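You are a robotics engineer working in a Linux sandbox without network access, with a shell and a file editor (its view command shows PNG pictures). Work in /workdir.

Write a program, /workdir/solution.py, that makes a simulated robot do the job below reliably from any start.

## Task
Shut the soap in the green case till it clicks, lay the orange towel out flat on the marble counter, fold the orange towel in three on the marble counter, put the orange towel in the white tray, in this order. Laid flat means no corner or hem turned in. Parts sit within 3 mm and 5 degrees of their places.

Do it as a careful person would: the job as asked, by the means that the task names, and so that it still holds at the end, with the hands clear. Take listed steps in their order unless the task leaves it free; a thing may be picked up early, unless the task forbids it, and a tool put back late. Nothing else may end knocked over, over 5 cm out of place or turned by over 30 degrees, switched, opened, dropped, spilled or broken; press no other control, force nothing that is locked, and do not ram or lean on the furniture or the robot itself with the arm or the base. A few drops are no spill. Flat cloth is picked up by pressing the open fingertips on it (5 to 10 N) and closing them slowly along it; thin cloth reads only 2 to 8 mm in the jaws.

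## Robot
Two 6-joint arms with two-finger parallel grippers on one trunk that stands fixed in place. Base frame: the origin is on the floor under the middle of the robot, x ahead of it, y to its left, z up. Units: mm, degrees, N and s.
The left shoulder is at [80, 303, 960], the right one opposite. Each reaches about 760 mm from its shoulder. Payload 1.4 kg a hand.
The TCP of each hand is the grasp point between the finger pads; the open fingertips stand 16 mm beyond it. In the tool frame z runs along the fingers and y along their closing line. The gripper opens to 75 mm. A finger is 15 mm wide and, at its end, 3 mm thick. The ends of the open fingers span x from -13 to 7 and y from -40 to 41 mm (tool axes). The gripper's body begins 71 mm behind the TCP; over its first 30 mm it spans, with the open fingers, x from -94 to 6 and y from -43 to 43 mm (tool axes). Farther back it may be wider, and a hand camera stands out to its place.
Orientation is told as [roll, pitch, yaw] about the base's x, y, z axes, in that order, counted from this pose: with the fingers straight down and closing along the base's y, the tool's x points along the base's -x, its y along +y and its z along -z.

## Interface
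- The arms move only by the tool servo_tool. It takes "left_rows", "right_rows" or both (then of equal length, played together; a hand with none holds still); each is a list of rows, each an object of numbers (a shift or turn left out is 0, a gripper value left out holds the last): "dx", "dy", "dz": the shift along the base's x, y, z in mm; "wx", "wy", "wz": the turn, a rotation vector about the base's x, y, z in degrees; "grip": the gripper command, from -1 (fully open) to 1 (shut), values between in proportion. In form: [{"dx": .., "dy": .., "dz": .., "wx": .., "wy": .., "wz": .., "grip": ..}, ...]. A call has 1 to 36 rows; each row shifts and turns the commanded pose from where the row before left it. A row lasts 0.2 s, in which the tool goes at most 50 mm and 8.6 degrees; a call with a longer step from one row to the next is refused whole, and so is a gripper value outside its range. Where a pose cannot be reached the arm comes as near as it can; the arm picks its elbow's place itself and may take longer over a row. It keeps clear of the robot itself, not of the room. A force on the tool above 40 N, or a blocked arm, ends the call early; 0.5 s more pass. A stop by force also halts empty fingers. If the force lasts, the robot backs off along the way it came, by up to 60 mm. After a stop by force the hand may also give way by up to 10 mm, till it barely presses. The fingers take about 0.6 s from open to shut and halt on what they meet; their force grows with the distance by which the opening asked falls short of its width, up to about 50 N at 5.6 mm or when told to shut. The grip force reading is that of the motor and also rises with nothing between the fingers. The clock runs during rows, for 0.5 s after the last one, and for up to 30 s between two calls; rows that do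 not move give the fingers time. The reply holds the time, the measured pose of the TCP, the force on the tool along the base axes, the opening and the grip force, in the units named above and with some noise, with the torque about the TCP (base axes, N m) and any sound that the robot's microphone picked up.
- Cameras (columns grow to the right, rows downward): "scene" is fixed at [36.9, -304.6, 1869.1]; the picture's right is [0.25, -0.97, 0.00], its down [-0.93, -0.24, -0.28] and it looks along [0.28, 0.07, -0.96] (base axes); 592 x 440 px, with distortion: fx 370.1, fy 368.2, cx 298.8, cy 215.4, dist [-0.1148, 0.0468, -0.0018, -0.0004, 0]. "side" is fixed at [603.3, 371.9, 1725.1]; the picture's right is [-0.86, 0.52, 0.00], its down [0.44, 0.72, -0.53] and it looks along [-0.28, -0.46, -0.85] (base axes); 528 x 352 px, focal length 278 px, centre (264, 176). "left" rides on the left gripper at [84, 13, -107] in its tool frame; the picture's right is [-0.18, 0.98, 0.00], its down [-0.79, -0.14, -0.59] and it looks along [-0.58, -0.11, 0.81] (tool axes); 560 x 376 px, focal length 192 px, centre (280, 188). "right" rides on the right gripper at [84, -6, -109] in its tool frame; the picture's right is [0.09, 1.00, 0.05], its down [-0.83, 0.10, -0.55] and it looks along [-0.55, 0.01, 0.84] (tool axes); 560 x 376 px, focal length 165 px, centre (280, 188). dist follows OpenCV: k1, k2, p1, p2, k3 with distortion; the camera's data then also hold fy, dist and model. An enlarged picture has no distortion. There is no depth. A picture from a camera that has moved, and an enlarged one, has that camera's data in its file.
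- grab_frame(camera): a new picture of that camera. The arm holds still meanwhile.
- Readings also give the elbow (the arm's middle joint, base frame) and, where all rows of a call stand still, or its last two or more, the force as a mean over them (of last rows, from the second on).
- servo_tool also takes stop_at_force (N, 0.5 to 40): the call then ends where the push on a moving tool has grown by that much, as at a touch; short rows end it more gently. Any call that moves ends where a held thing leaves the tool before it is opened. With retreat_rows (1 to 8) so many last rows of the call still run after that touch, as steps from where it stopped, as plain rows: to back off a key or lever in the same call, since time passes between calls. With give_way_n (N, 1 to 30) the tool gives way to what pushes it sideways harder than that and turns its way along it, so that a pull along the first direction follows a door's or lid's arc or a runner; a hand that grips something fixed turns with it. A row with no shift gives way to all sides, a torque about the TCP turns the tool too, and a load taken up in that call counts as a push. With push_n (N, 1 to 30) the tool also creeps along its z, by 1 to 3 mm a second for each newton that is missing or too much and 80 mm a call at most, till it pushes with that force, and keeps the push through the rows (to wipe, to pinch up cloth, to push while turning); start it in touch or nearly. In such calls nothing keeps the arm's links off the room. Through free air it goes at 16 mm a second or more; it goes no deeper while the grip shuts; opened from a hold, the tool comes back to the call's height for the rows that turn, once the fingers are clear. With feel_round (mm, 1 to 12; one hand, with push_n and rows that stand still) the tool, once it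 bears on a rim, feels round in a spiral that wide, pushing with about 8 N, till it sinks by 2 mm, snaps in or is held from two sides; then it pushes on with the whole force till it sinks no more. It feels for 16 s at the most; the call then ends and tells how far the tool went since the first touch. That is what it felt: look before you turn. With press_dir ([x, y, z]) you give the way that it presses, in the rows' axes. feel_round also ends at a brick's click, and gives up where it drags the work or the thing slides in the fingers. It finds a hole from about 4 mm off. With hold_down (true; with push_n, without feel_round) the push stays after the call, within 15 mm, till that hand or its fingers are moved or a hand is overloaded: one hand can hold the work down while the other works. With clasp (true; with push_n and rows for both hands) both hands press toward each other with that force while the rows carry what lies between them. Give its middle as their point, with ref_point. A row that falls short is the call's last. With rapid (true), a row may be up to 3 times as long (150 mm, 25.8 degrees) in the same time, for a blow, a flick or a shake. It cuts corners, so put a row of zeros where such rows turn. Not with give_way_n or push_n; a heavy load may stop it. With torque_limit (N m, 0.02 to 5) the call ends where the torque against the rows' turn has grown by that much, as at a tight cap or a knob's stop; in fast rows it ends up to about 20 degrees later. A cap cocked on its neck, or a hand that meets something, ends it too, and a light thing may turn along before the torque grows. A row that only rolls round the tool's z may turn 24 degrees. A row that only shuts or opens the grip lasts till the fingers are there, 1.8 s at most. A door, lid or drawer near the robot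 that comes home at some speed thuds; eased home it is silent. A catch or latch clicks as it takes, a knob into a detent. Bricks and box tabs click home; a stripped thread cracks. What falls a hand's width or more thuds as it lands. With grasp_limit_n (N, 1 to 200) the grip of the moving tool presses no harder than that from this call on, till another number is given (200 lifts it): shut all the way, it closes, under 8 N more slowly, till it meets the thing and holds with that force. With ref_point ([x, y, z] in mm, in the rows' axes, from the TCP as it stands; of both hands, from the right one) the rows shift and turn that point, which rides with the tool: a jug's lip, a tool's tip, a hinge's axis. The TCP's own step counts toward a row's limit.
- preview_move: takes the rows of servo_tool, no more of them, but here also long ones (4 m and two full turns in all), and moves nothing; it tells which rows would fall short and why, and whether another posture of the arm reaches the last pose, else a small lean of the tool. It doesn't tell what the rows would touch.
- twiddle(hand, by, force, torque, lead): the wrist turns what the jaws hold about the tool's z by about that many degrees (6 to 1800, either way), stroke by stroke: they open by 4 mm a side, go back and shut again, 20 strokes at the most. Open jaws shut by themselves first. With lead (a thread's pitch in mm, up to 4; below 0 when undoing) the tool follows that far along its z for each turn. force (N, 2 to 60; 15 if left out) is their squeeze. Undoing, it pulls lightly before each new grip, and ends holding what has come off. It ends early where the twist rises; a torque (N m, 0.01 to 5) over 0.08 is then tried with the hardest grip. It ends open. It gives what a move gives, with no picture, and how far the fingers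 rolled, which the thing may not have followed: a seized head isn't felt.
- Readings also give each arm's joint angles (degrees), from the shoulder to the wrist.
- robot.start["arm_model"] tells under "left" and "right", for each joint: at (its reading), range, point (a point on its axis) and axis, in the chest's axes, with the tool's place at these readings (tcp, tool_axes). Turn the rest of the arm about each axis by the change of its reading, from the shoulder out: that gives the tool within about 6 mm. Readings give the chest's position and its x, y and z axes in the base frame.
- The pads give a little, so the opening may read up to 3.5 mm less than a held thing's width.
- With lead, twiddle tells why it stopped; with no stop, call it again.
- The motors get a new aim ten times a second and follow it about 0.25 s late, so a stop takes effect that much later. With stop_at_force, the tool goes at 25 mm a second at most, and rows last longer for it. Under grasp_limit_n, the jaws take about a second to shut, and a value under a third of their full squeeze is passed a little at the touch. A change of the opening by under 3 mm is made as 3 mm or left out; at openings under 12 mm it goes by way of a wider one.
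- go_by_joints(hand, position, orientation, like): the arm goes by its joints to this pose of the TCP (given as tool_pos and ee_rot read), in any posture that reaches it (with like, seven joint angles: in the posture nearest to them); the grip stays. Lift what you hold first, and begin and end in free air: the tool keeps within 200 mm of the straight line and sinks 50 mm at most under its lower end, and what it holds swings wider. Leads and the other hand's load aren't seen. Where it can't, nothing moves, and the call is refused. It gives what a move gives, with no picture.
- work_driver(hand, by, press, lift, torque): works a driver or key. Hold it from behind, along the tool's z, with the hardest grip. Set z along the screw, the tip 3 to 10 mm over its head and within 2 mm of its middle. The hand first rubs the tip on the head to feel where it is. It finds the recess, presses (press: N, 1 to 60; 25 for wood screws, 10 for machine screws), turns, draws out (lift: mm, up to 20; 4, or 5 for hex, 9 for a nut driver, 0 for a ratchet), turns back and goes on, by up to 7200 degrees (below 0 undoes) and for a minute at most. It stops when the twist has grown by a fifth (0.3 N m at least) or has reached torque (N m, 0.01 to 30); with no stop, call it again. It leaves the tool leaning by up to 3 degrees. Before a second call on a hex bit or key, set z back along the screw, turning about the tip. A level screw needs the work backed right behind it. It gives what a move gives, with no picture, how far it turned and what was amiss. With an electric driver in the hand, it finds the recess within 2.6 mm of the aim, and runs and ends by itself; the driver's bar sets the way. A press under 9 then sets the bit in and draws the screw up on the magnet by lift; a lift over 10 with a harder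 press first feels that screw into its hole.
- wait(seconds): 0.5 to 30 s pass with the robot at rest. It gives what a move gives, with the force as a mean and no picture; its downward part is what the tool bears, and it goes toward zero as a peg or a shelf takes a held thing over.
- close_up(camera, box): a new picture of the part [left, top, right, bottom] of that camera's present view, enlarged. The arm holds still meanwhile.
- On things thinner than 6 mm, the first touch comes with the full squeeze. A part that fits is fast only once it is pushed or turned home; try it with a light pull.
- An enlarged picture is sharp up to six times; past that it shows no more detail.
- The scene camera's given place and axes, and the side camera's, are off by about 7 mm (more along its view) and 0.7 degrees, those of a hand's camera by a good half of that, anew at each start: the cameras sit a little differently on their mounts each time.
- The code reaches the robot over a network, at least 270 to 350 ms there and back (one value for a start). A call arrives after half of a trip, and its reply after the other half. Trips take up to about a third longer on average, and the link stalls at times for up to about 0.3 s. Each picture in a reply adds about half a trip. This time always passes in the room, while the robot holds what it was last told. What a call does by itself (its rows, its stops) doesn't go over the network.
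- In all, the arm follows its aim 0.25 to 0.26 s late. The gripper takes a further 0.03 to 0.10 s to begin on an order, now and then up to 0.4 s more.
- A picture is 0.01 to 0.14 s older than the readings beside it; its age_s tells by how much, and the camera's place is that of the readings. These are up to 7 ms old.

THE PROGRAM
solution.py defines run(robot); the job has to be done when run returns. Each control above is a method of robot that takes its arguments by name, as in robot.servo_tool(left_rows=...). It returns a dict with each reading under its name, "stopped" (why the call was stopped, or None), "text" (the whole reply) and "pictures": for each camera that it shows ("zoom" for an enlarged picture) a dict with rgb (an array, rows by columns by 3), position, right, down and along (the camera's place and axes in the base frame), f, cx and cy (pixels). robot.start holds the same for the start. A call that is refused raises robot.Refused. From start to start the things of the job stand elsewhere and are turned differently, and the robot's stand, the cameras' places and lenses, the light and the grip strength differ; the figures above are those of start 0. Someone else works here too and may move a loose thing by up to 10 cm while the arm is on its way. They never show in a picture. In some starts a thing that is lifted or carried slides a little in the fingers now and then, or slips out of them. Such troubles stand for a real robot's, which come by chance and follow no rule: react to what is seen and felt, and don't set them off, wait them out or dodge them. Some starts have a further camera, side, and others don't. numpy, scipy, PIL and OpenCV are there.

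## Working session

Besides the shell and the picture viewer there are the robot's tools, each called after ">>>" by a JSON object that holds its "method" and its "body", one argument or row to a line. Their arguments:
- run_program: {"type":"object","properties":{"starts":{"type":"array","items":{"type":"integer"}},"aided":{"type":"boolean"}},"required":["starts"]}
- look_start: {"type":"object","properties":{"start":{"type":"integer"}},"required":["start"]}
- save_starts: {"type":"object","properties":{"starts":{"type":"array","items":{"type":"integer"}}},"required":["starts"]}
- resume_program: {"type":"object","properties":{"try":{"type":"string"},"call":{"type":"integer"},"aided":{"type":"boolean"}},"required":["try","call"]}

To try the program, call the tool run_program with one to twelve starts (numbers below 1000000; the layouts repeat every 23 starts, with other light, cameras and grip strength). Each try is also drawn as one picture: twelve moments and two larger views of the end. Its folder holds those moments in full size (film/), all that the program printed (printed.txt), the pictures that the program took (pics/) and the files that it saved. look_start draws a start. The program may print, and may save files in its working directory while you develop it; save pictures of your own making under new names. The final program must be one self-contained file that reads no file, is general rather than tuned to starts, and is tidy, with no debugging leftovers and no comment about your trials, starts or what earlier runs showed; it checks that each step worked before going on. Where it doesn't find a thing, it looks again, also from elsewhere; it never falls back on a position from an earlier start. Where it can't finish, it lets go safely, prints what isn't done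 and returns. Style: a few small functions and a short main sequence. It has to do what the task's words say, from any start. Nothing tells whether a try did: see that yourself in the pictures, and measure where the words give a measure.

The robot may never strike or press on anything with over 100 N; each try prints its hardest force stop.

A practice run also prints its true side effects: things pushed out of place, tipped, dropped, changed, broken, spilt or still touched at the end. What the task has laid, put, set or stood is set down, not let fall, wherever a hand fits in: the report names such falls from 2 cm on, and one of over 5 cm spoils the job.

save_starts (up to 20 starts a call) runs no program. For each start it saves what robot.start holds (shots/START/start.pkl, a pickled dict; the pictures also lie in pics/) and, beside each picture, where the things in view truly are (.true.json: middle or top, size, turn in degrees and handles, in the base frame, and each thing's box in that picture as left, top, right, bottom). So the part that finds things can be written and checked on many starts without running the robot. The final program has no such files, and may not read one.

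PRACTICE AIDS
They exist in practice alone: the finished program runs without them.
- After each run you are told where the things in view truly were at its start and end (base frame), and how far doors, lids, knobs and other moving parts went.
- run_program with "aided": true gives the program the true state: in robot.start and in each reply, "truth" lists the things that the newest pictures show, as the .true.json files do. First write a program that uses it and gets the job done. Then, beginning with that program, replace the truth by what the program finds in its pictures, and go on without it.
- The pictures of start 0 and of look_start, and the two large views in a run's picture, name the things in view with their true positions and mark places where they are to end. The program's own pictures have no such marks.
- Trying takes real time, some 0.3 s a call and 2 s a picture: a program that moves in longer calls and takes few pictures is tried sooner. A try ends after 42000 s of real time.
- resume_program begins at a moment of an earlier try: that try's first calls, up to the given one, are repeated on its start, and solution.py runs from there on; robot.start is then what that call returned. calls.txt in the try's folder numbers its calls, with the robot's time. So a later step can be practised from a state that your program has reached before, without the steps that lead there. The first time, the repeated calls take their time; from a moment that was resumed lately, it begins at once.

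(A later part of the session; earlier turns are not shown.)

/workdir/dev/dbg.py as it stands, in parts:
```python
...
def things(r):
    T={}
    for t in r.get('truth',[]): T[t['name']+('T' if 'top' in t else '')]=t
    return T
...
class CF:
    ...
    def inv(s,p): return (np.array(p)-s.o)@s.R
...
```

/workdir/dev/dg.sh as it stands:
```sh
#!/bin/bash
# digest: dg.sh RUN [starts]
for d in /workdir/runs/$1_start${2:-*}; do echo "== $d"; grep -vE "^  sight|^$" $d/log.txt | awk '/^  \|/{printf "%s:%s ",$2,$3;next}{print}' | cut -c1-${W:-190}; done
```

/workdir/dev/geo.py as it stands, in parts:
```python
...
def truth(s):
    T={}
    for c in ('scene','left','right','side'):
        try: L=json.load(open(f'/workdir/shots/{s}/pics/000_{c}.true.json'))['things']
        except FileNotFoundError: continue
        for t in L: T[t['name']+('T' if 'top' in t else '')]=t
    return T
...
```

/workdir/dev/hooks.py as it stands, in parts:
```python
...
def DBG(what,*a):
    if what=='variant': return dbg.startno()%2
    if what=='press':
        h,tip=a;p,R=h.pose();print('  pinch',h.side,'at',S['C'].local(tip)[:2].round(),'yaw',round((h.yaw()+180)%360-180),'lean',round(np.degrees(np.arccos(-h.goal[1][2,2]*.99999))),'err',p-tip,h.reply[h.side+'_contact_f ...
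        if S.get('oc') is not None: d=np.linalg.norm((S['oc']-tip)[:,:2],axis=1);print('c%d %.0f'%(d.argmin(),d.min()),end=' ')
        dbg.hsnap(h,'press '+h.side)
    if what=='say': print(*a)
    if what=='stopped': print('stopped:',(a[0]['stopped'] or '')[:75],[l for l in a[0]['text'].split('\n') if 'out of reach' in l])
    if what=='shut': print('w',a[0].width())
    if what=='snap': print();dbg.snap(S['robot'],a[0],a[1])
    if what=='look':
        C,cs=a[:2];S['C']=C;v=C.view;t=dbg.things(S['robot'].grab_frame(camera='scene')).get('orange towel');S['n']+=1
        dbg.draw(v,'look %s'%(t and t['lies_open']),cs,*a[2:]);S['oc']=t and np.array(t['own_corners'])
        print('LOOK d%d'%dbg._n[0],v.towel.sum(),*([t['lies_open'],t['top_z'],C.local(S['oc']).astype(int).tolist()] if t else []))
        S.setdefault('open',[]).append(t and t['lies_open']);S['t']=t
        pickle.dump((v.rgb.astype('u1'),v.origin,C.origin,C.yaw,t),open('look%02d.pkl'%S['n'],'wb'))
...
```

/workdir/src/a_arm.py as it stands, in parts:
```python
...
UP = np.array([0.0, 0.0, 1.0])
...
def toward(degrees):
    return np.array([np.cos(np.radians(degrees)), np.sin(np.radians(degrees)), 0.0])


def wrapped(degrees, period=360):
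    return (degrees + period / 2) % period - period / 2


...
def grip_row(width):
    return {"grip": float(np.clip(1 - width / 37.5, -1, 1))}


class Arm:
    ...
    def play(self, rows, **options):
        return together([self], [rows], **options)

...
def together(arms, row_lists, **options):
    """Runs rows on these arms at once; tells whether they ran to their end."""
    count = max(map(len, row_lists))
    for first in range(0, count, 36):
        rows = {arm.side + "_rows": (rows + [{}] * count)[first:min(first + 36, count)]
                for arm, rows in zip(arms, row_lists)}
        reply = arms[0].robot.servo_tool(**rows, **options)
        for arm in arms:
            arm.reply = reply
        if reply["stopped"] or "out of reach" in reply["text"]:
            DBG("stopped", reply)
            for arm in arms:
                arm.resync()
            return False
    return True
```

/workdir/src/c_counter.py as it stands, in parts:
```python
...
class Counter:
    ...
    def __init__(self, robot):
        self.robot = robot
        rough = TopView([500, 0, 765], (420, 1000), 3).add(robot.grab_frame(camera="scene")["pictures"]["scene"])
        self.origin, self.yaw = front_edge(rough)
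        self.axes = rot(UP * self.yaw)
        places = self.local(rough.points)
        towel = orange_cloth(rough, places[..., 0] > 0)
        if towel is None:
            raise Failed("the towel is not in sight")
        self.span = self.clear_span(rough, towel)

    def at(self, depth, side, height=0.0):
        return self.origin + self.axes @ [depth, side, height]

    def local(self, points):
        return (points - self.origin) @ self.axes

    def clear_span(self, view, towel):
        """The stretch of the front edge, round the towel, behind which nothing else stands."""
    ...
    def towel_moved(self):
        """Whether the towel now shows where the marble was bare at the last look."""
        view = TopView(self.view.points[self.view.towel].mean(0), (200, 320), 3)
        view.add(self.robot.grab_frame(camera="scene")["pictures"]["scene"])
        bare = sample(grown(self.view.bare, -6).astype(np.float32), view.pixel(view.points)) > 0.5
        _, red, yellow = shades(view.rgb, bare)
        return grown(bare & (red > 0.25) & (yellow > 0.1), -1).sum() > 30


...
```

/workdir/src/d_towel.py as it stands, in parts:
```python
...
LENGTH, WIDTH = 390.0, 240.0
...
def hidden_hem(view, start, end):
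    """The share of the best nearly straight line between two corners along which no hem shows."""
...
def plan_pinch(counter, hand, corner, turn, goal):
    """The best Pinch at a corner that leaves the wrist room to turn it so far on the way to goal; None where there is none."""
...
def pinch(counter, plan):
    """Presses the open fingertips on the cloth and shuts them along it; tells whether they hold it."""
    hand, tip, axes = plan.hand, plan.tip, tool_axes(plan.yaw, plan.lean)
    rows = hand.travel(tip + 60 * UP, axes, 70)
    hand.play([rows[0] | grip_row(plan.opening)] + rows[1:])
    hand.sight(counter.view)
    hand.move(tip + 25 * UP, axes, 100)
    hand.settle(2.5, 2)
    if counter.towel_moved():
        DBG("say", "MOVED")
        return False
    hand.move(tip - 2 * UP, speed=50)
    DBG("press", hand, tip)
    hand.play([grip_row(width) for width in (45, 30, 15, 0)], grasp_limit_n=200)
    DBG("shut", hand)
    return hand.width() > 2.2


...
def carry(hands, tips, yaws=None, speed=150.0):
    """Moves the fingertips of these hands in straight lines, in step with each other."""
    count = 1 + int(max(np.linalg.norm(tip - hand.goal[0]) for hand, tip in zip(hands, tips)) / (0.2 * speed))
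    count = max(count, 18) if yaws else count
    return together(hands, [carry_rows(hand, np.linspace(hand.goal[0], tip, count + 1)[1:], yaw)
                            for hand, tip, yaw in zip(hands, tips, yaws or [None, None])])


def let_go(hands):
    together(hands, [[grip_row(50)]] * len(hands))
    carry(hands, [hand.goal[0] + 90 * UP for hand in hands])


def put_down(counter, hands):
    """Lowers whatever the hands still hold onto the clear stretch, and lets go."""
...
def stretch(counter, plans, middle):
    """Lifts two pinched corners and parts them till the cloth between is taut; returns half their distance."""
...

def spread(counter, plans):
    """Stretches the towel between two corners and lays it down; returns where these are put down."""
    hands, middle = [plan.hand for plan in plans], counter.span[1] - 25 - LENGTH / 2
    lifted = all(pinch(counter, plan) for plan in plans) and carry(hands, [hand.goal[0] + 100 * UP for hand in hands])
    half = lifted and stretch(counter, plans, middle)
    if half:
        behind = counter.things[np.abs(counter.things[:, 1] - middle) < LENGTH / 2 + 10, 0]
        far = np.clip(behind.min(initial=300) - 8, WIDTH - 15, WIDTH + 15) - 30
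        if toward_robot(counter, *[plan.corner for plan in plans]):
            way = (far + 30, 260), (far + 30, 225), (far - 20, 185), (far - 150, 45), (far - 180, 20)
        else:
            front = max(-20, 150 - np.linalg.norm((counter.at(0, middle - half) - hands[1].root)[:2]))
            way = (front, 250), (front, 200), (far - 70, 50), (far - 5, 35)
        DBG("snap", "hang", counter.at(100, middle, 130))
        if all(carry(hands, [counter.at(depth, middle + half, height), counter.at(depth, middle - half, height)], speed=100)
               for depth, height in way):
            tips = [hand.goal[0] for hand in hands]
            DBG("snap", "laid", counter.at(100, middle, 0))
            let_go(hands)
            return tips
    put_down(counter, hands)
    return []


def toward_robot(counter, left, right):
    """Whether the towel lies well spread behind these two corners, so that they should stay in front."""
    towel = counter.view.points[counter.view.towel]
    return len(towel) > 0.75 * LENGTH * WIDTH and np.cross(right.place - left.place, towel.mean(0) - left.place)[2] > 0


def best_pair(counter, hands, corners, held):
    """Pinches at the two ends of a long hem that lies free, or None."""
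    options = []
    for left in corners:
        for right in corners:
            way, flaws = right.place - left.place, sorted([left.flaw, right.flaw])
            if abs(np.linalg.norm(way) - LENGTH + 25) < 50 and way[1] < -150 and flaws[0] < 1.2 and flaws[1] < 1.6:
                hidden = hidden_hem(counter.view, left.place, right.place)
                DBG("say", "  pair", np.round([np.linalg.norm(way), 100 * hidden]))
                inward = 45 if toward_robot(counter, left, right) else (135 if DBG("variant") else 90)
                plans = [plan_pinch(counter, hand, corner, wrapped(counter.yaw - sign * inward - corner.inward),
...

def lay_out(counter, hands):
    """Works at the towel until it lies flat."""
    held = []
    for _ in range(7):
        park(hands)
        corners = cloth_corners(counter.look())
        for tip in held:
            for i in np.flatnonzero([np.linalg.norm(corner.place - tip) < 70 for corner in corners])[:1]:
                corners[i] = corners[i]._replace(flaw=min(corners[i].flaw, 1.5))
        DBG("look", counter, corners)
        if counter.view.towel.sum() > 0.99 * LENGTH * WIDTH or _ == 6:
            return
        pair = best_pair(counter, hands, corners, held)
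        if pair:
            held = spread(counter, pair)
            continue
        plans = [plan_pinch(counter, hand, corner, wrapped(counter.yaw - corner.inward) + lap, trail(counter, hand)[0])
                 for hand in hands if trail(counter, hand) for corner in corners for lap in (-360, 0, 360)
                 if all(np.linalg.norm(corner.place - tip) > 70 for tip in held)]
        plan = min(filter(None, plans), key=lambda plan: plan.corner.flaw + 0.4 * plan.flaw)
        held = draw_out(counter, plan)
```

```bash
cd /workdir; cat dev/geo.py dev/looks.py dev/mont.py dev/t10.py; ls runs; ls runs/026_start5 runs/026_start5/pics | head -60; nproc; free -g
```

```text
import pickle,cv2,numpy as np,json
def load(s): return pickle.load(open(f'/workdir/shots/{s}/start.pkl','rb'))
def truth(s):
    T={}
    for c in ('scene','left','right','side'):
        try: L=json.load(open(f'/workdir/shots/{s}/pics/000_{c}.true.json'))['things']
        except FileNotFoundError: continue
        for t in L: T[t['name']+('T' if 'top' in t else '')]=t
    return T
def project(c,P):
    d=np.asarray(P,float)-c['position']
    z=d@c['along'];x=d@c['right']/z;y=d@c['down']/z
    if 'dist' in c:
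        k1,k2,p1,p2,k3=c['dist'];r=x*x+y*y;g=1+k1*r+k2*r*r+k3*r**3
        x,y=x*g+2*p1*x*y+p2*(r+2*x*x),y*g+p1*(r+2*y*y)+2*p2*x*y
    return np.stack([c['f']*x+c['cx'],c.get('fy',c['f'])*y+c['cy']],-1)
def top(c,z,x0,x1,y0,y1,mm):
    X,Y=np.meshgrid(np.arange(x1,x0,-mm),np.arange(y1,y0,-mm),indexing='ij')
    uv=project(c,np.stack([X,Y,X*0+z],-1)).astype('f4')
    return cv2.remap(c['rgb'],uv[...,0]-.5,uv[...,1]-.5,cv2.INTER_CUBIC)
def pic(path):
    c=json.load(open(path.replace('.png','.json')));c={k:(np.array(v) if isinstance(v,list) else v) for k,v in c.items()};c['rgb']=cv2.imread(path)[...,::-1].copy();return c
import sys,glob,cv2,numpy as np,re
# looks.py RUN width : one row per start of the 'look' drawings
rows=[];w=int(sys.argv[2])
for d in sorted(glob.glob(f'/workdir/runs/{sys.argv[1]}_start*'),key=lambda s:int(s.split('start')[1])):
    if len(sys.argv)>3 and d.split('start')[1] not in sys.argv[3].split(','): continue
    ims=[cv2.imread(f'{d}/d{int(n):02d}.png')[130:,40:800] for n in re.findall(r'LOOK d(\d+)',open(d+'/log.txt').read())]
    ims=[cv2.resize(i,(w,w*370//760),interpolation=cv2.INTER_AREA) for i in ims]
    if ims: cv2.putText(ims[0],d.split('start')[1],(3,18),0,.6,(255,0,0),2);rows.append(ims)
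n=min(max(map(len,rows)),2000//w);out=[]
for r in rows:
    r=r+[r[0]*0]*(-len(r)%n);out+=[np.hstack(r[i:i+n]) for i in range(0,len(r),n)]
cv2.imwrite('/workdir/v/a.png',np.vstack(out))
import sys,glob,cv2,numpy as np
# usage: mont.py 'glob' cols width [indices]
f=sorted(glob.glob(sys.argv[1]));cols=int(sys.argv[2]);w=int(sys.argv[3])
if len(sys.argv)>4: f=eval('list(np.array(f)[%s])'%sys.argv[4])
ims=[]
h=None
for x in f:
    i=cv2.imread(x);h=h or int(w*i.shape[0]/i.shape[1]);s=min(w/i.shape[1],h/i.shape[0])
    i=cv2.resize(i,None,fx=s,fy=s,interpolation=cv2.INTER_AREA if s<1 else cv2.INTER_CUBIC)[:h,:w];o=np.zeros((h,w,3),'u1');o[:i.shape[0],:i.shape[1]]=i
    p=x.split('/');n=[q for q in p if 'start' in q];cv2.putText(o,(n[0].split('start')[1]+' ' if n else '')+p[-1][:-4],(3,14),0,.5,(255,0,0),1);ims.append(o)
while len(ims)%cols: ims.append(ims[0]*0)
cv2.imwrite('/workdir/v/a.png',np.vstack([np.hstack(ims[i:i+cols]) for i in range(0,len(ims),cols)]));print(len(f))
import sys,glob,pickle; sys.path[:0]=['/workdir/dev','/workdir/src']
from d_towel import *
def lv(f):
    rgb,vo,co,cy,t=pickle.load(open(f,'rb'))
    v=TopView(vo+[250,420,0],(250,420),1.0);v.rgb=rgb.astype('f4');v.seen[:]=rgb.any(-1)
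    v.towel=orange_cloth(v,(v.points-co)@toward(cy)>0);return v,t
if __name__=='__main__':
  out=[]
  for f in sorted(sum((glob.glob(f'/workdir/runs/{r}_*/look*.pkl') for r in sys.argv[1:]),[])):
    v,t=lv(f);cs=cloth_corners(v);oc=np.array(t['own_corners'])
    def lab(c): d=np.linalg.norm((oc-c.place)[:,:2],axis=1);return d.argmin() if d.min()<35 else '-'
    for i,a in enumerate(cs):
        for b in cs[i+1:]:
            g=np.linalg.norm(a.place-b.place)
            if 300<g<430: out.append((round(hidden_hem(v,a.place,b.place),2),f[14:-4],'%s%s'%(lab(a),lab(b)),round(g),round(a.flaw,1),round(b.flaw,1)))
  for o in sorted(out):
    if o[0]<.3 or o[2] in('01','10','23','32'): print(*o)
003_start1
004_start1
005_start2
005_start5
005_start8
006_start22
006_start6
007_start1
008_start1
009_start1
010_start1
011_start1
012_start1
012_start12
012_start2
012_start8
013_start11
013_start20
013_start5
013_start9
014_start1
014_start2
014_start5
014_start8
015_start1
015_start11
015_start5
015_start9
016_start1
016_start2
016_start5
016_start8
017_start1
017_start12
017_start13
017_start14
017_start2
017_start5
017_start6
017_start9
018_start12
018_start13
018_start14
018_start2
019_start1
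019_start12
019_start13
019_start14
019_start2
019_start5
020_start5
021_start5
022_start5
023_start1
023_start12
023_start13
023_start14
023_start2
023_start5
024_start12
024_start2
025_start12
025_start13
025_start2
026_start12
026_start13
026_start2
026_start5
runs/026_start5:
calls.txt
d01.png
d02.png
d03.png
d04.png
d05.png
d06.png
d07.png
film
film.png
log.txt
look01.pkl
look02.pkl
look03.pkl
look04.pkl
look05.pkl
look06.pkl
look07.pkl
pics
printed.txt
solution.py

runs/026_start5/pics:
000_left.json
000_left.png
000_right.json
000_right.png
000_scene.json
000_scene.png
000_side.json
000_side.png
002_scene.json
002_scene.png
003_zoom.json
003_zoom.png
004_zoom.json
004_zoom.png
005_zoom.json
005_zoom.png
008_zoom.json
008_zoom.png
009_left.json
009_left.png
013_zoom.json
013_zoom.png
014_right.json
014_right.png
018_zoom.json
018_zoom.png
019_zoom.json
019_zoom.png
020_zoom.json
020_zoom.png
021_scene.json
021_scene.png
023_right.json
023_right.png
026_scene.json
026_scene.png
2
               total        used        free      shared  buff/cache   available
Mem:               3           0           3           0           0           3
Swap:              0           0           0
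```

View /workdir/start0/pics/000_scene.png

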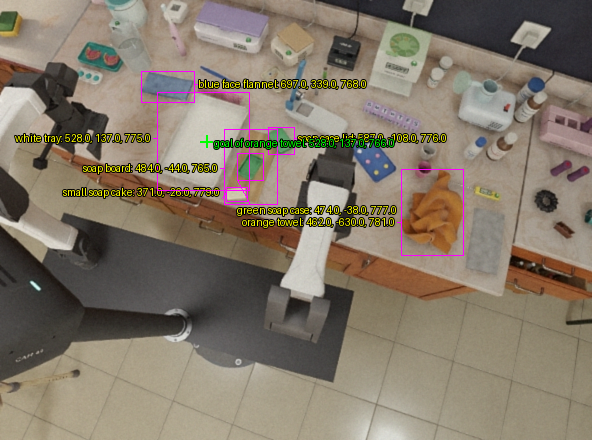

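```bash
cd /workdir; cat runs/026_start5/log.txt | head -20; python dev/mont.py 'runs/026_start5/pics/02[16]_scene.png' 2 800
```

```text
True [-3.3  1.1  1.7]
  sight left 149 [ -2.9 -14.7  -0.7] [ 1.3 -0.9  1.3]
True [ 0.  -1.5 -3.6]
  sight right 209 [ -6.9 -19.9   3.6] [-0.3  1.7  1.9]
LOOK d1 32405 0.33 820.0 [[80, -317, 4], [222, -371, 4], [294, -335, 9], [67, -484, 7]]
  sight right 94 [ 1.5  3.6 -0.5] [0.1 0.1 0.1]
MOVED
LOOK d2 32617 0.33 819.0 [[78, -317, 4], [222, -372, 4], [294, -334, 7], [67, -484, 7]]
  sight right 30 [-1.9 -8.2 -0.7] [ 0.9  0.4 -0.2]
MOVED
LOOK d3 32581 0.33 814.0 [[78, -317, 4], [222, -372, 4], [294, -334, 7], [67, -485, 7]]
  sight right 92 [ 1.9  7.9 -0.2] [-0.5 -0.4  0.1]
MOVED
LOOK d4 32796 0.33 814.0 [[76, -318, 4], [222, -372, 4], [294, -334, 7], [67, -485, 7]]
  sight right 88 [0.1 0.8 0.2] [-0.2 -0.2 -0. ]
MOVED
LOOK d5 32841 0.34 814.0 [[75, -318, 4], [222, -371, 4], [294, -334, 7], [67, -486, 7]]
  sight right 32 [-1.7 -8.3  0.2] [ 0.6  0.8 -0.1]
MOVED
LOOK d6 32786 0.34 813.0 [[75, -317, 4], [222, -371, 4], [294, -334, 7], [67, -487, 7]]
2
```

View /workdir/v/a.png

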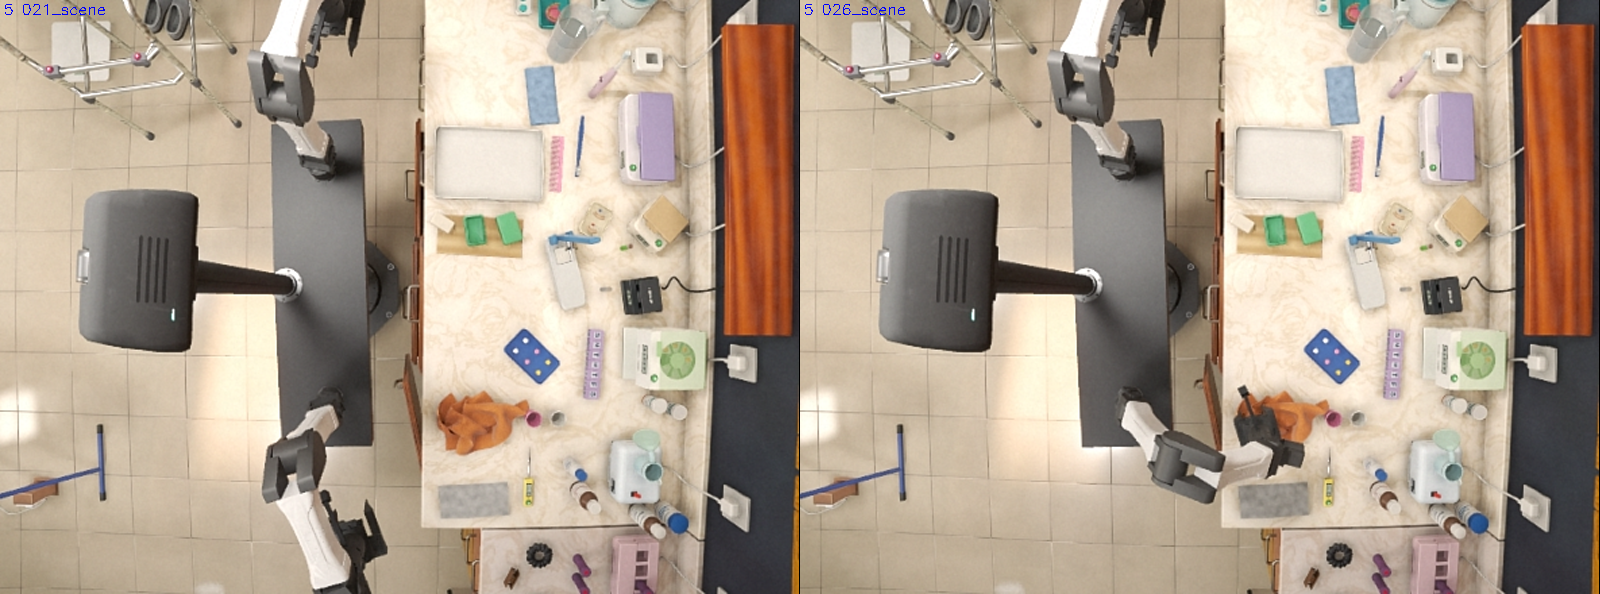

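```bash
cd /workdir; sed -i 's/astype(np.float32), view.pixel(view.points)) > 0.5/astype(np.float32), self.view.pixel(view.points)) > 0.5/' src/c_counter.py; sed -n 62,70p runs/026_start2/calls.txt | cut -c1-400; dev/dg.sh 026 2; dev/dg.sh 026 13; dev/dg.sh 026 12; python dev/looks.py 026 380 2,12,13
```

```text
62 124.0 s servo_tool
63 127.0 s servo_tool
64 128.7 s servo_tool
65 129.0 s close_up
66 131.7 s servo_tool
67 133.4 s servo_tool
68 141.6 s servo_tool
69 141.9 s close_up
70 142.5 s close_up
== /workdir/runs/026_start2
True [-7.6  2.9  3.7]
True [-2.6 -4.  -2.9]
LOOK d1 35102 0.36 821.0 [[131, -206, 2], [247, -298, 2], [328, -314, 7], [43, -378, 2]]
  no sight 29
  pinch right at [  74. -366.] yaw 31 lean 0 err [ 2.8 -0.3  7. ] 9.8 c3 33 w 5.7
LOOK d3 45027 0.46 804.0 [[22, 1, 2], [176, -123, 2], [52, -223, 3], [108, 148, 28]]
  pair [382.   4.]
  pair [406.  17.]
  pinch left at [114. 118.] yaw -86 lean 0 err [-1.4 -0.5  6. ] 8.2 c3 31 w 4.7
  pinch right at [  82. -200.] yaw 34 lean 0 err [0.9 1.3 8.3] 8.3 c2 37 w 5.5
279:0 295:1 311:3 327:10 343:23 stopped:  ["left hand out of reach, approached as far as the arm can: row 1 (row 1: the arm can't take that pose from this posture; short by 0.0 mm and 3.0 de
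LOOK d8 74450 0.75 793.0 [[42, 146, 2], [76, -200, 2], [182, -236, 22], [207, 148, 14]]
  pair [414.  69.]
  no sight 17
  pinch right at [ 62. 117.] yaw -39 lean 0 err [-2.3 -2.6 10.8] 9.4 c0 35 w 6.2
LOOK d10 35777 0.37 803.0 [[75, 141, 10], [97, -236, 15], [124, -206, 2], [84, -20, 2]]
  pair [400.  15.]
  pinch left at [ 88. 109.] yaw -71 lean 0 err [-8.2  7.   3.5] 12.2 c0 34 w 6.5
  pinch right at [ 114. -216.] yaw -53 lean 0 err [ 2.7 -0.5 10.6] 10.1 c2 14 stopped: stopped in row 3 (right hand): the held thing left the tool; the commanded  []
w 15.3
286:-9 302:-8 318:-8 334:-8 350:-8 366:-8 382:-9 398:-9 414:-8 LOOK d15 28922 0.3 813.0 [[234, 174, 32], [46, 15, 14], [92, 29, 2], [114, 210, 29]]
  pinch right at [ 12. 121.] yaw -34 lean 0 err [-3.1 -1.2 15.6] 11.3 c1 111 w 8.6
LOOK d17 33066 0.33 824.0 [[115, -3, 2], [98, -100, 11], [19, -21, 2], [126, -50, 5]]
  pinch left at [103. -63.] yaw -83 lean 5 err [-5.7  7.6  9.4] 2.7 c3 27 w 5.5
LOOK d19 46039 0.47 806.0 [[74, -165, 4], [127, 163, 34], [35, -14, 5], [195, -218, 7]]
== /workdir/runs/026_start13
True [-5.2 -0.5  7.3]
True [-6.   0.1 -0.5]
LOOK d1 32085 0.33 812.0 [[109, -239, -3], [216, -340, -3], [299, -351, 0], [12, -388, -2]]
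  pinch right at [  64. -375.] yaw 10 lean 0 err [-1.6 -0.7  6.3] 7.7 c3 54 w 5.5
LOOK d3 36719 0.38 802.0 [[8, -2, -3], [180, -162, -2], [56, -242, -3], [38, 110, 4]]
  pair [349.  19.]
  pair [399.  44.]
  pair [355.  25.]
  pair [396.  26.]
  pinch left at [85. 87.] yaw 53 lean 0 err [ 2.4 -1.7  4.8] 5.9 c3 52 w 8.6
  pinch right at [ 105. -215.] yaw 19 lean 0 err [ 0.2 -1.5  5. ] 7.8 c2 55 w 7.4
263:0 279:2 295:10 311:20 LOOK d8 72114 0.74 792.0 [[10, 164, -3], [23, -230, -3], [197, -231, 12], [135, 127, 0]]
  pair [390.   2.]
  pair [403.  68.]
  pair [369.   4.]
  no sight None
  pinch left at [ 51. 131.] yaw -52 lean 0 err [0.4 0.4 3.2] 8.4 c0 53 w 6.2
  pinch right at [  58. -197.] yaw 52 lean 0 err [1.6 0.9 5.3] 8.0 c1 48 w 5.9
288:-2 304:-2 320:1 336:3 352:14 LOOK d13 94145 0.96 772.0 [[-31, 142, -9], [-28, -239, -16], [205, -246, -3], [209, 148, -3]]
== /workdir/runs/026_start12
True [0.7 5.8 9.1]
True [-0.3 -2.7 -3.4]
LOOK d1 32292 0.33 812.0 [[128, -290, -6], [220, -406, -6], [289, -447, -1], [10, -433, -5]]
  pinch right at [  47. -422.] yaw 7 lean 0 err [-1.3  1.3  7. ] 6.2 c3 38 w 7.0
LOOK d3 42968 0.44 784.0 [[52, -121, -2], [149, -232, -6], [94, -298, -6], [69, 82, 5]]
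  pair [407.  43.]
  pair [385.   3.]
  pinch left at [94. 56.] yaw 48 lean 0 err [ 2.3 -1.2  6.9] 4.9 c3 37 w 7.6
  pinch right at [ 125. -273.] yaw -110 lean 0 err [ 0.7 -0.3  8.1] 8.0 c2 39 w 4.2
291:-3 307:0 323:4 339:14 LOOK d8 75875 0.77 796.0 [[76, 104, 31], [44, -274, -6], [225, -277, 9], [197, 108, 1]]
  pinch right at [  69. -243.] yaw 52 lean 0 err [ 2.2 -1.2  6.6] 5.8 c1 40 w 5.0
LOOK d10 45902 0.48 796.0 [[83, -245, 17], [91, 104, 0], [47, -111, 8], [156, -286, 2]]
  pair [399.  44.]
  pair [359.  17.]
  pinch left at [111.  79.] yaw -38 lean 0 err [2.  0.3 8.4] 5.1 c1 33 w 4.4
  pinch right at [  48. -224.] yaw 37 lean 0 err [0.8 1.3 8.7] 8.8 c0 41 w 7.4
269:-1 285:0 301:-1 317:3 333:10 349:18 LOOK d15 40642 0.42 794.0 [[263, -251, 11], [289, 72, 12], [181, -121, -6], [166, -295, -6]]
  pinch right at [ 183. -259.] yaw 71 lean 10 err [ 2.3  1.3 11.2] 5.2 c3 40 w 2.9
LOOK d17 37860 0.39 803.0 [[65, -14, -6], [201, -267, -6], [99, -240, -3], [114, -104, 31]]
  pair [342.  49.]
  pinch right at [ 171. -235.] yaw 114 lean 0 err [ 0.1  0.8 10.6] 5.6 c1 44 w 6.2
LOOK d19 43537 0.45 784.0 [[37, -285, -6], [78, 93, 6], [28, -104, -6], [127, -187, -6]]
```

View /workdir/v/a.png

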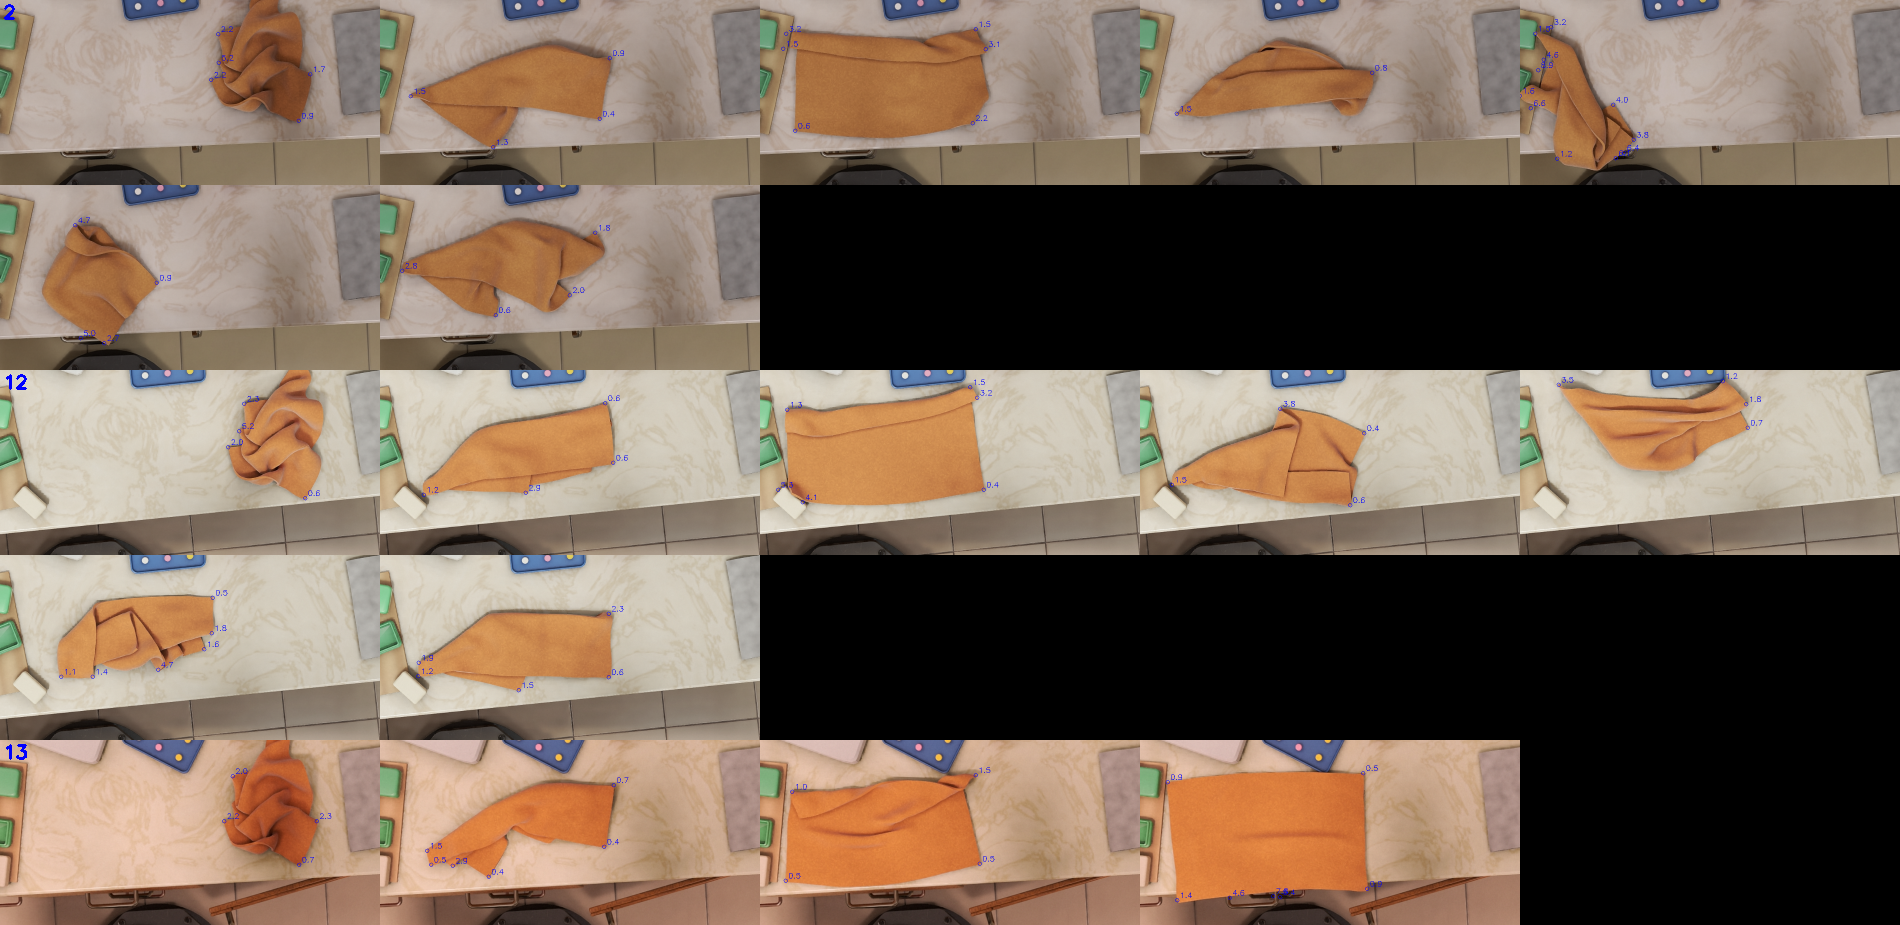

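```bash
cd /workdir; python - <<'E'
import re
s=open('src/d_towel.py').read()
a=s.index('def spread(');b=s.index('def lay_out(')
s=s[:a]+'''def spread(counter, plans):
    """Stretches the towel between two corners and lays it down the same side up; returns where these are put down."""
    hands, middle = [plan.hand for plan in plans], counter.middle
    lifted = all(pinch(counter, plan) for plan in plans) and carry(hands, [hand.goal[0] + 100 * UP for hand in hands])
    half = lifted and stretch(counter, plans, middle)
    if half:
        behind = counter.things[np.abs(counter.things[:, 1] - middle) < LENGTH / 2 + 10, 0]
        far = np.clip(behind.min(initial=300) - 5, WIDTH - 10, WIDTH + 15)
        if lies_behind(counter, *[plan.corner for plan in plans]):
            way = (far - 5, 260), (far - 5, 225), (far - 55, 185), (far - 170, 55), (far - 200, 20)
        else:
            front = max(-20, 150 - np.linalg.norm((counter.at(0, middle - half) - hands[1].root)[:2]))
            way = (front, 250), (front, 190), (far - 90, 50), (far - 40, 20)
        DBG("snap", "hang", counter.at(100, middle, 130))
        if all(carry(hands, [counter.at(depth, middle + half, height), counter.at(depth, middle - half, height)], speed=100)
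               for depth, height in way):
            tips = [hand.goal[0] for hand in hands]
            DBG("snap", "laid", counter.at(100, middle, 0))
            let_go(hands)
            return tips
    put_down(counter, hands)
    return []


def lies_behind(counter, left, right):
    """Whether the cloth runs away from the robot at the cleaner of these two corners."""
    return np.cross(right.place - left.place, toward(min(left, right, key=lambda corner: corner.flaw).inward))[2] > 0


def best_pair(counter, hands, corners, held):
    """Pinches at the two ends of a long hem that lies free, or None."""
    options = []
    for left in corners:
        for right in corners:
            way, flaws = right.place - left.place, sorted([left.flaw, right.flaw])
            if abs(np.linalg.norm(way) - LENGTH + 25) < 50 and way[1] < -150 and flaws[0] < 1.2 and flaws[1] < 1.6:
                hidden = hidden_hem(counter.view, left.place, right.place)
                DBG("say", "  pair", np.round([np.linalg.norm(way), 100 * hidden]))
                inward = 45 if lies_behind(counter, left, right) else 135
                plans = [plan_pinch(counter, hand, corner, wrapped(counter.yaw - sign * inward - corner.inward),
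                                    counter.at(100, counter.middle + sign * 165))
                         for hand, corner, sign in zip(hands, (left, right), (1, -1))]
                if hidden < 0.25 and all(plans):
                    options.append((sum(flaws) + 5 * hidden + 0.3 * (plans[0].flaw + plans[1].flaw), plans))
    return min(options, key=lambda option: option[0], default=(0, None))[1]


'''+s[b:]
s=s.replace('''    DBG("shut", hand)
''','''    if hand.reply["stopped"]:
        hand.play([grip_row(0)])
    DBG("shut", hand)
''')
s=s.replace("for _ in range(7):","for _ in range(5):").replace("_ == 6","_ == 4")
open('src/d_towel.py','w').write(s)
s=open('src/c_counter.py').read()
s=s.replace('''        self.span = self.clear_span(rough, towel)
''','''        self.span = self.clear_span(rough, towel)
        self.middle = np.clip(self.local(np.zeros(3))[1], self.span[1] - 340, self.span[1] - 230)
''')
open('src/c_counter.py','w').write(s)
s=open('src/a_arm.py').read()
s=s.replace('''if reply["stopped"] or "out of reach" in reply["text"]:''','''if "out of reach" in reply["text"]:
            DBG("stopped", reply, rows)
        if reply["stopped"] or "out of reach" in reply["text"] and "short by 0.0 mm" not in reply["text"]:''')
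open('src/a_arm.py','w').write(s)
s=open('dev/hooks.py').read()
s=s.replace("    if what=='stopped': print(","    if what=='stopped' and len(a)>1: open('short.txt','a').write(a[0]['text']+repr(a[1])+'\\n')\n    if what=='stopped': print(")
open('dev/hooks.py','w').write(s)
E
python - <<'E'
import sys; sys.path[:0]=['/workdir/dev','/workdir/src']
from geo import *
import dbg
for s in range(23):
    T=truth(s);C=dbg.CF(T)
    r=C.inv([0,0,0]);print(s,'robot in counter',r[:2].round(),'yaw',round(C.yaw),'edge dist',round(-157-r[0]),[ (n[:8],C.inv(T[n].get('centre',T[n].get('top')))[:2].round().tolist()) for n in T if n.startswith(('white tray','soap board','orange t'))])
E
```

```text
0 robot in counter [-495.    0.] yaw -4 edge dist 338 [('orange t', [10.0, -596.0]), ('white tr', [22.0, 174.0]), ('white tr', [22.0, 174.0]), ('soap boa', [-9.0, -10.0])]
1 robot in counter [-417. -103.] yaw 6 edge dist 260 [('orange t', [27.0, -599.0]), ('white tr', [29.0, 162.0]), ('white tr', [29.0, 162.0]), ('soap boa', [-1.0, -29.0])]
2 robot in counter [-429. -242.] yaw 3 edge dist 272 [('orange t', [6.0, -569.0]), ('white tr', [12.0, 187.0]), ('white tr', [12.0, 187.0]), ('soap boa', [7.0, -48.0])]
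3 robot in counter [-391.   27.] yaw 3 edge dist 234 [('orange t', [27.0, -608.0]), ('white tr', [21.0, 182.0]), ('white tr', [21.0, 182.0])]
4 robot in counter [-435.  -17.] yaw 6 edge dist 278 [('orange t', [-7.0, -563.0]), ('white tr', [21.0, 172.0]), ('white tr', [21.0, 172.0]), ('soap boa', [29.0, -25.0])]
5 robot in counter [-478. -161.] yaw -2 edge dist 321 [('orange t', [-18.0, -538.0]), ('white tr', [20.0, 181.0]), ('white tr', [20.0, 181.0]), ('soap boa', [-4.0, -22.0])]
6 robot in counter [-539. -195.] yaw 3 edge dist 382 [('orange t', [-37.0, -592.0]), ('white tr', [13.0, 175.0]), ('soap boa', [17.0, -4.0]), ('white tr', [13.0, 175.0])]
7 robot in counter [-456. -168.] yaw -2 edge dist 299 [('orange t', [-21.0, -590.0]), ('white tr', [14.0, 182.0]), ('white tr', [14.0, 182.0]), ('soap boa', [-11.0, -9.0])]
8 robot in counter [-495. -160.] yaw 7 edge dist 338 [('orange t', [-34.0, -579.0]), ('white tr', [13.0, 166.0]), ('white tr', [13.0, 166.0]), ('soap boa', [-7.0, -18.0])]
9 robot in counter [-432.  -76.] yaw 5 edge dist 275 [('orange t', [-6.0, -546.0]), ('white tr', [18.0, 170.0]), ('white tr', [18.0, 170.0]), ('soap boa', [-12.0, -7.0])]
10 robot in counter [-440. -401.] yaw 7 edge dist 283 [('orange t', [-28.0, -572.0]), ('white tr', [17.0, 175.0]), ('white tr', [17.0, 175.0]), ('soap boa', [10.0, -32.0])]
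11 robot in counter [-387. -157.] yaw -3 edge dist 230 [('orange t', [-10.0, -571.0]), ('white tr', [29.0, 153.0]), ('white tr', [29.0, 153.0])]
12 robot in counter [-515. -131.] yaw 6 edge dist 358 [('orange t', [-22.0, -572.0]), ('white tr', [20.0, 179.0]), ('white tr', [20.0, 179.0]), ('soap boa', [8.0, -9.0])]
13 robot in counter [-431. -207.] yaw 4 edge dist 274 [('orange t', [-12.0, -576.0]), ('white tr', [13.0, 159.0]), ('white tr', [13.0, 159.0]), ('soap boa', [-9.0, -25.0])]
14 robot in counter [-465. -167.] yaw 6 edge dist 308 [('orange t', [2.0, -595.0]), ('white tr', [10.0, 179.0]), ('white tr', [10.0, 179.0]), ('soap boa', [5.0, -10.0])]
15 robot in counter [-585.  -75.] yaw 2 edge dist 428 [('orange t', [26.0, -578.0]), ('white tr', [21.0, 179.0]), ('white tr', [21.0, 179.0])]
16 robot in counter [-393. -144.] yaw 3 edge dist 236 [('orange t', [-2.0, -598.0]), ('white tr', [20.0, 175.0]), ('white tr', [20.0, 175.0]), ('soap boa', [-1.0, -10.0])]
17 robot in counter [-440. -236.] yaw 4 edge dist 283 [('orange t', [2.0, -604.0]), ('white tr', [18.0, 168.0]), ('white tr', [18.0, 168.0]), ('soap boa', [-5.0, -29.0])]
18 robot in counter [-489. -253.] yaw -3 edge dist 332 [('orange t', [-37.0, -599.0]), ('white tr', [30.0, 163.0]), ('white tr', [30.0, 163.0]), ('soap boa', [1.0, -24.0])]
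19 robot in counter [-448. -110.] yaw 5 edge dist 291 [('orange t', [-13.0, -595.0]), ('white tr', [31.0, 180.0]), ('white tr', [31.0, 180.0]), ('soap boa', [7.0, -12.0])]
20 robot in counter [-385. -141.] yaw -4 edge dist 228 [('orange t', [-16.0, -596.0]), ('white tr', [25.0, 180.0]), ('white tr', [25.0, 180.0]), ('soap boa', [-9.0, -43.0])]
21 robot in counter [-424. -603.] yaw 1 edge dist 267 [('orange t', [-6.0, -556.0]), ('white tr', [25.0, 181.0]), ('soap boa', [-1.0, -30.0])]
22 robot in counter [-519. -326.] yaw -6 edge dist 362 [('orange t', [1.0, -549.0]), ('white tr', [10.0, 171.0]), ('white tr', [10.0, 171.0]), ('soap boa', [5.0, -15.0])]
```

>>> {"method": "run_program", "body": {
  "starts": [2,5,12],
  "aided": true
}}

```text
start 2: the program ran to its end; ended at 117 s after 67 calls; force stops 0; side effects: none; picture: runs/027_start2/film.png
truly, at the start (base frame, mm): green soap case middle [408.0, 227.0, 780.0], turned -20.0 degrees; small soap cake middle [329.0, 234.0, 781.0], turned -12.0 degrees; soap case lid middle [497.0, 213.0, 780.0], turned -7.0 degrees; orange towel middle [452.0, -304.0, 783.0], its own corners [[411.0, -213.0, 767.0], [531.0, -300.0, 767.0], [613.0, -312.0, 772.0], [331.0, -389.0, 767.0]], 36% lying open; marble counter top [416.0, 264.0, 765.0], turned -87.0 degrees; white tray top [418.0, 451.0, 768.0], turned 3.0 degrees; white tray middle [418.0, 451.0, 777.0], turned 3.0 degrees; tablet middle [571.0, -156.0, 771.0], turned 10.0 degrees; soap board middle [426.0, 216.0, 767.0], turned -11.0 degrees; tablet counting tray middle [583.0, -108.0, 769.0], turned -80.0 degrees; tablet middle [603.0, -105.0, 771.0], turned 10.0 degrees; tablet middle [610.0, -149.0, 771.0], turned 10.0 degrees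; blue face flannel middle [567.0, 662.0, 770.0], its own corners [[542.0, 572.0, 767.0], [543.0, 573.0, 773.0], [520.0, 739.0, 773.0], [516.0, 739.0, 767.0]], 56% lying open; medicine cup middle [594.0, -257.0, 785.0], turned 3.0 degrees; top tablet drawer middle [393.0, 478.0, 582.0], slid to 42.6 (shut 0.0, open 380.0); comb middle [623.0, 479.0, 767.0], turned -89.0 degrees
truly, at the end (base frame, mm): green soap case middle [408.0, 227.0, 780.0], turned -20.0 degrees; small soap cake middle [329.0, 234.0, 781.0], turned -12.0 degrees; soap case lid middle [497.0, 213.0, 780.0], turned -7.0 degrees; orange towel middle [452.0, -304.0, 783.0], its own corners [[411.0, -213.0, 767.0], [531.0, -300.0, 767.0], [613.0, -312.0, 772.0], [331.0, -390.0, 768.0]], 36% lying open; marble counter top [416.0, 264.0, 765.0], turned -87.0 degrees; white tray top [418.0, 451.0, 768.0], turned 3.0 degrees; white tray middle [418.0, 451.0, 777.0], turned 3.0 degrees; grey face flannel middle [452.0, -520.0, 770.0], its own corners [[557.0, -553.0, 767.0], [556.0, -552.0, 773.0], [360.0, -573.0, 773.0], [360.0, -577.0, 767.0]], 55% lying open
truly, parts that move: top tablet drawer slides from 0 (shut) to 380 (open) mm: 42.6 at the start, 42.6 to 42.6 on the way, 42.6 at the end; top hearing drawer slides from 0 (shut) to 380 (open) mm: 0 at the start, 0 to 0 on the way, 0 at the end; crusher lever turns from 0 (shut) to 80 (open) degrees: 80 at the start, 80 to 80 on the way, 80 at the end; sunday lid turns from 0 (shut) to 115 (open) degrees: -0 at the start, -0 to -0 on the way, -0 at the end; monday lid turns from 0 (shut) to 115 (open) degrees: -0 at the start, -0 to -0 on the way, -0 at the end; wednesday lid turns from 0 (shut) to 115 (open) degrees: -0 at the start, -0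 to -0 on the way, -0 at the end; thursday lid turns from 0 (shut) to 115 (open) degrees: -0 at the start, -0 to -0 on the way, -0 at the end; water thermometer power button slides from 0 (shut) to 3 (open) mm: -0 at the start, -0 to -0 on the way, -0 at the end
[0.36, 0.36, 0.36, 0.36, 0.36]

start 5: the program ran to its end; ended at 203 s after 99 calls; force stops 0; side effects: none; picture: runs/027_start5/film.png
truly, at the start (base frame, mm): green soap case middle [463.0, 137.0, 782.0], turned 6.0 degrees; small soap cake middle [373.0, 161.0, 783.0], turned -124.0 degrees; soap case lid middle [558.0, 140.0, 782.0], turned -164.0 degrees; orange towel middle [446.0, -393.0, 785.0], its own corners [[384.0, -315.0, 769.0], [524.0, -375.0, 769.0], [597.0, -343.0, 774.0], [364.0, -482.0, 772.0]], 33% lying open; marble counter top [483.0, 144.0, 766.0], turned -92.0 degrees; white tray top [509.0, 324.0, 770.0], turned -4.0 degrees; white tray middle [509.0, 324.0, 779.0], turned -4.0 degrees; tablet counting tray middle [615.0, -221.0, 771.0], turned -46.0 degrees; soap board middle [478.0, 122.0, 769.0], turned -5.0 degrees; tablet middle [632.0, -267.0, 773.0], turned 44.0 degrees; tablet middle [660.0, -239.0, 773.0], turned 44.0 degrees; medicine cup middle [608.0, -392.0, 787.0], turned -2.0 degrees
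truly, at the end (base frame, mm): green soap case middle [463.0, 137.0, 782.0], turned 6.0 degrees; small soap cake middle [373.0, 161.0, 783.0], turned -124.0 degrees; soap case lid middle [558.0, 140.0, 782.0], turned -164.0 degrees; orange towel middle [399.0, -153.0, 779.0], its own corners [[499.0, -218.0, 769.0], [345.0, 8.0, 769.0], [368.0, -222.0, 797.0], [399.0, -294.0, 769.0]], 36% lying open; marble counter top [483.0, 144.0, 766.0], turned -92.0 degrees; white tray top [509.0, 324.0, 770.0], turned -4.0 degrees; grey face flannel middle [442.0, -640.0, 772.0], its own corners [[544.0, -683.0, 769.0], [543.0, -682.0, 775.0], [345.0, -684.0, 775.0], [345.0, -688.0, 769.0]], 55% lying open
truly, parts that move: top hearing drawer slides from 0 (shut) to 380 (open) mm: 35.8 at the start, 35.8 to 35.8 on the way, 35.8 at the end; crusher lever turns from 0 (shut) to 80 (open) degrees: 80 at the start, 80 to 80 on the way, 80 at the end; thursday lid turns from 0 (shut) to 115 (open) degrees: -0 at the start, -0 to -0 on the way, -0 at the end; wednesday lid turns from 0 (shut) to 115 (open) degrees: -0 at the start, -0 to -0 on the way, -0 at the end; friday lid turns from 0 (shut) to 115 (open) degrees: -0 at the start, -0 to -0 on the way, -0 at the end; water thermometer power button slides from 0 (shut) to 3 (open) mm: -0 at the start, -0 to -0 on the way, -0 at the end; sunday lid turns from 0 (shut) to 115 (open) degrees: -0 at the start, -0 to -0 on the way, -0 at the end; monday lid turns from 0 (shut) to 115 (open) degrees: -0 at the start, -0 to -0 on the way, -0 at the end
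[0.33, 0.26, 0.31, 0.33, 0.36]

start 12: the program ran to its end; ended at 227 s after 105 calls; force stops 0; side effects: none; picture: runs/027_start12/film.png
truly, at the start (base frame, mm): green soap case middle [498.0, 165.0, 771.0], turned 22.0 degrees; small soap cake middle [404.0, 101.0, 773.0], turned 138.0 degrees; soap case lid middle [584.0, 182.0, 772.0], turned -10.0 degrees; orange towel middle [536.0, -387.0, 775.0], its own corners [[513.0, -293.0, 759.0], [616.0, -400.0, 759.0], [688.0, -434.0, 764.0], [409.0, -447.0, 760.0]], 33% lying open; marble counter top [498.0, 184.0, 756.0], turned -84.0 degrees; white tray top [499.0, 364.0, 760.0], turned 7.0 degrees; white tray middle [499.0, 364.0, 769.0], turned 7.0 degrees; soap board middle [507.0, 176.0, 759.0], turned 11.0 degrees; tablet counting tray middle [681.0, -170.0, 761.0], turned -84.0 degrees
truly, at the end (base frame, mm): green soap case middle [498.0, 165.0, 771.0], turned 22.0 degrees; small soap cake middle [404.0, 101.0, 773.0], turned 138.0 degrees; soap case lid middle [584.0, 182.0, 772.0], turned -10.0 degrees; orange towel middle [494.0, -125.0, 770.0], its own corners [[441.0, -261.0, 766.0], [424.0, 81.0, 782.0], [445.0, -119.0, 759.0], [474.0, -246.0, 759.0]], 44% lying open; marble counter top [498.0, 184.0, 756.0], turned -84.0 degrees; white tray top [499.0, 364.0, 760.0], turned 7.0 degrees
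truly, parts that move: top hearing drawer slides from 0 (shut) to 380 (open) mm: 0 at the start, 0 to 0 on the way, 0 at the end; crusher lever turns from 0 (shut) to 80 (open) degrees: 80 at the start, 80 to 80 on the way, 80 at the end; sunday lid turns from 0 (shut) to 115 (open) degrees: -0 at the start, -0 to -0 on the way, -0 at the end; monday lid turns from 0 (shut) to 115 (open) degrees: -0 at the start, -0 to -0 on the way, -0 at the end; tuesday lid turns from 0 (shut) to 115 (open) degrees: -0 at the start, -0 to -0 on the way, -0 at the end; wednesday lid turns from 0 (shut) to 115 (open) degrees: -0 at the start, -0 to -0 on the way, -0 at the end; thursday lid turns from 0 (shut) to 115 (open) degrees: -0 at the start, -0 to -0 on the way, -0 at the end; main top cupboard door turns from 0 (shut) to 100 (open) degrees: 0 at the start, 0 to 0 on the way, 0 at the end
[0.33, 0.36, 0.52, 0.56, 0.44]
```

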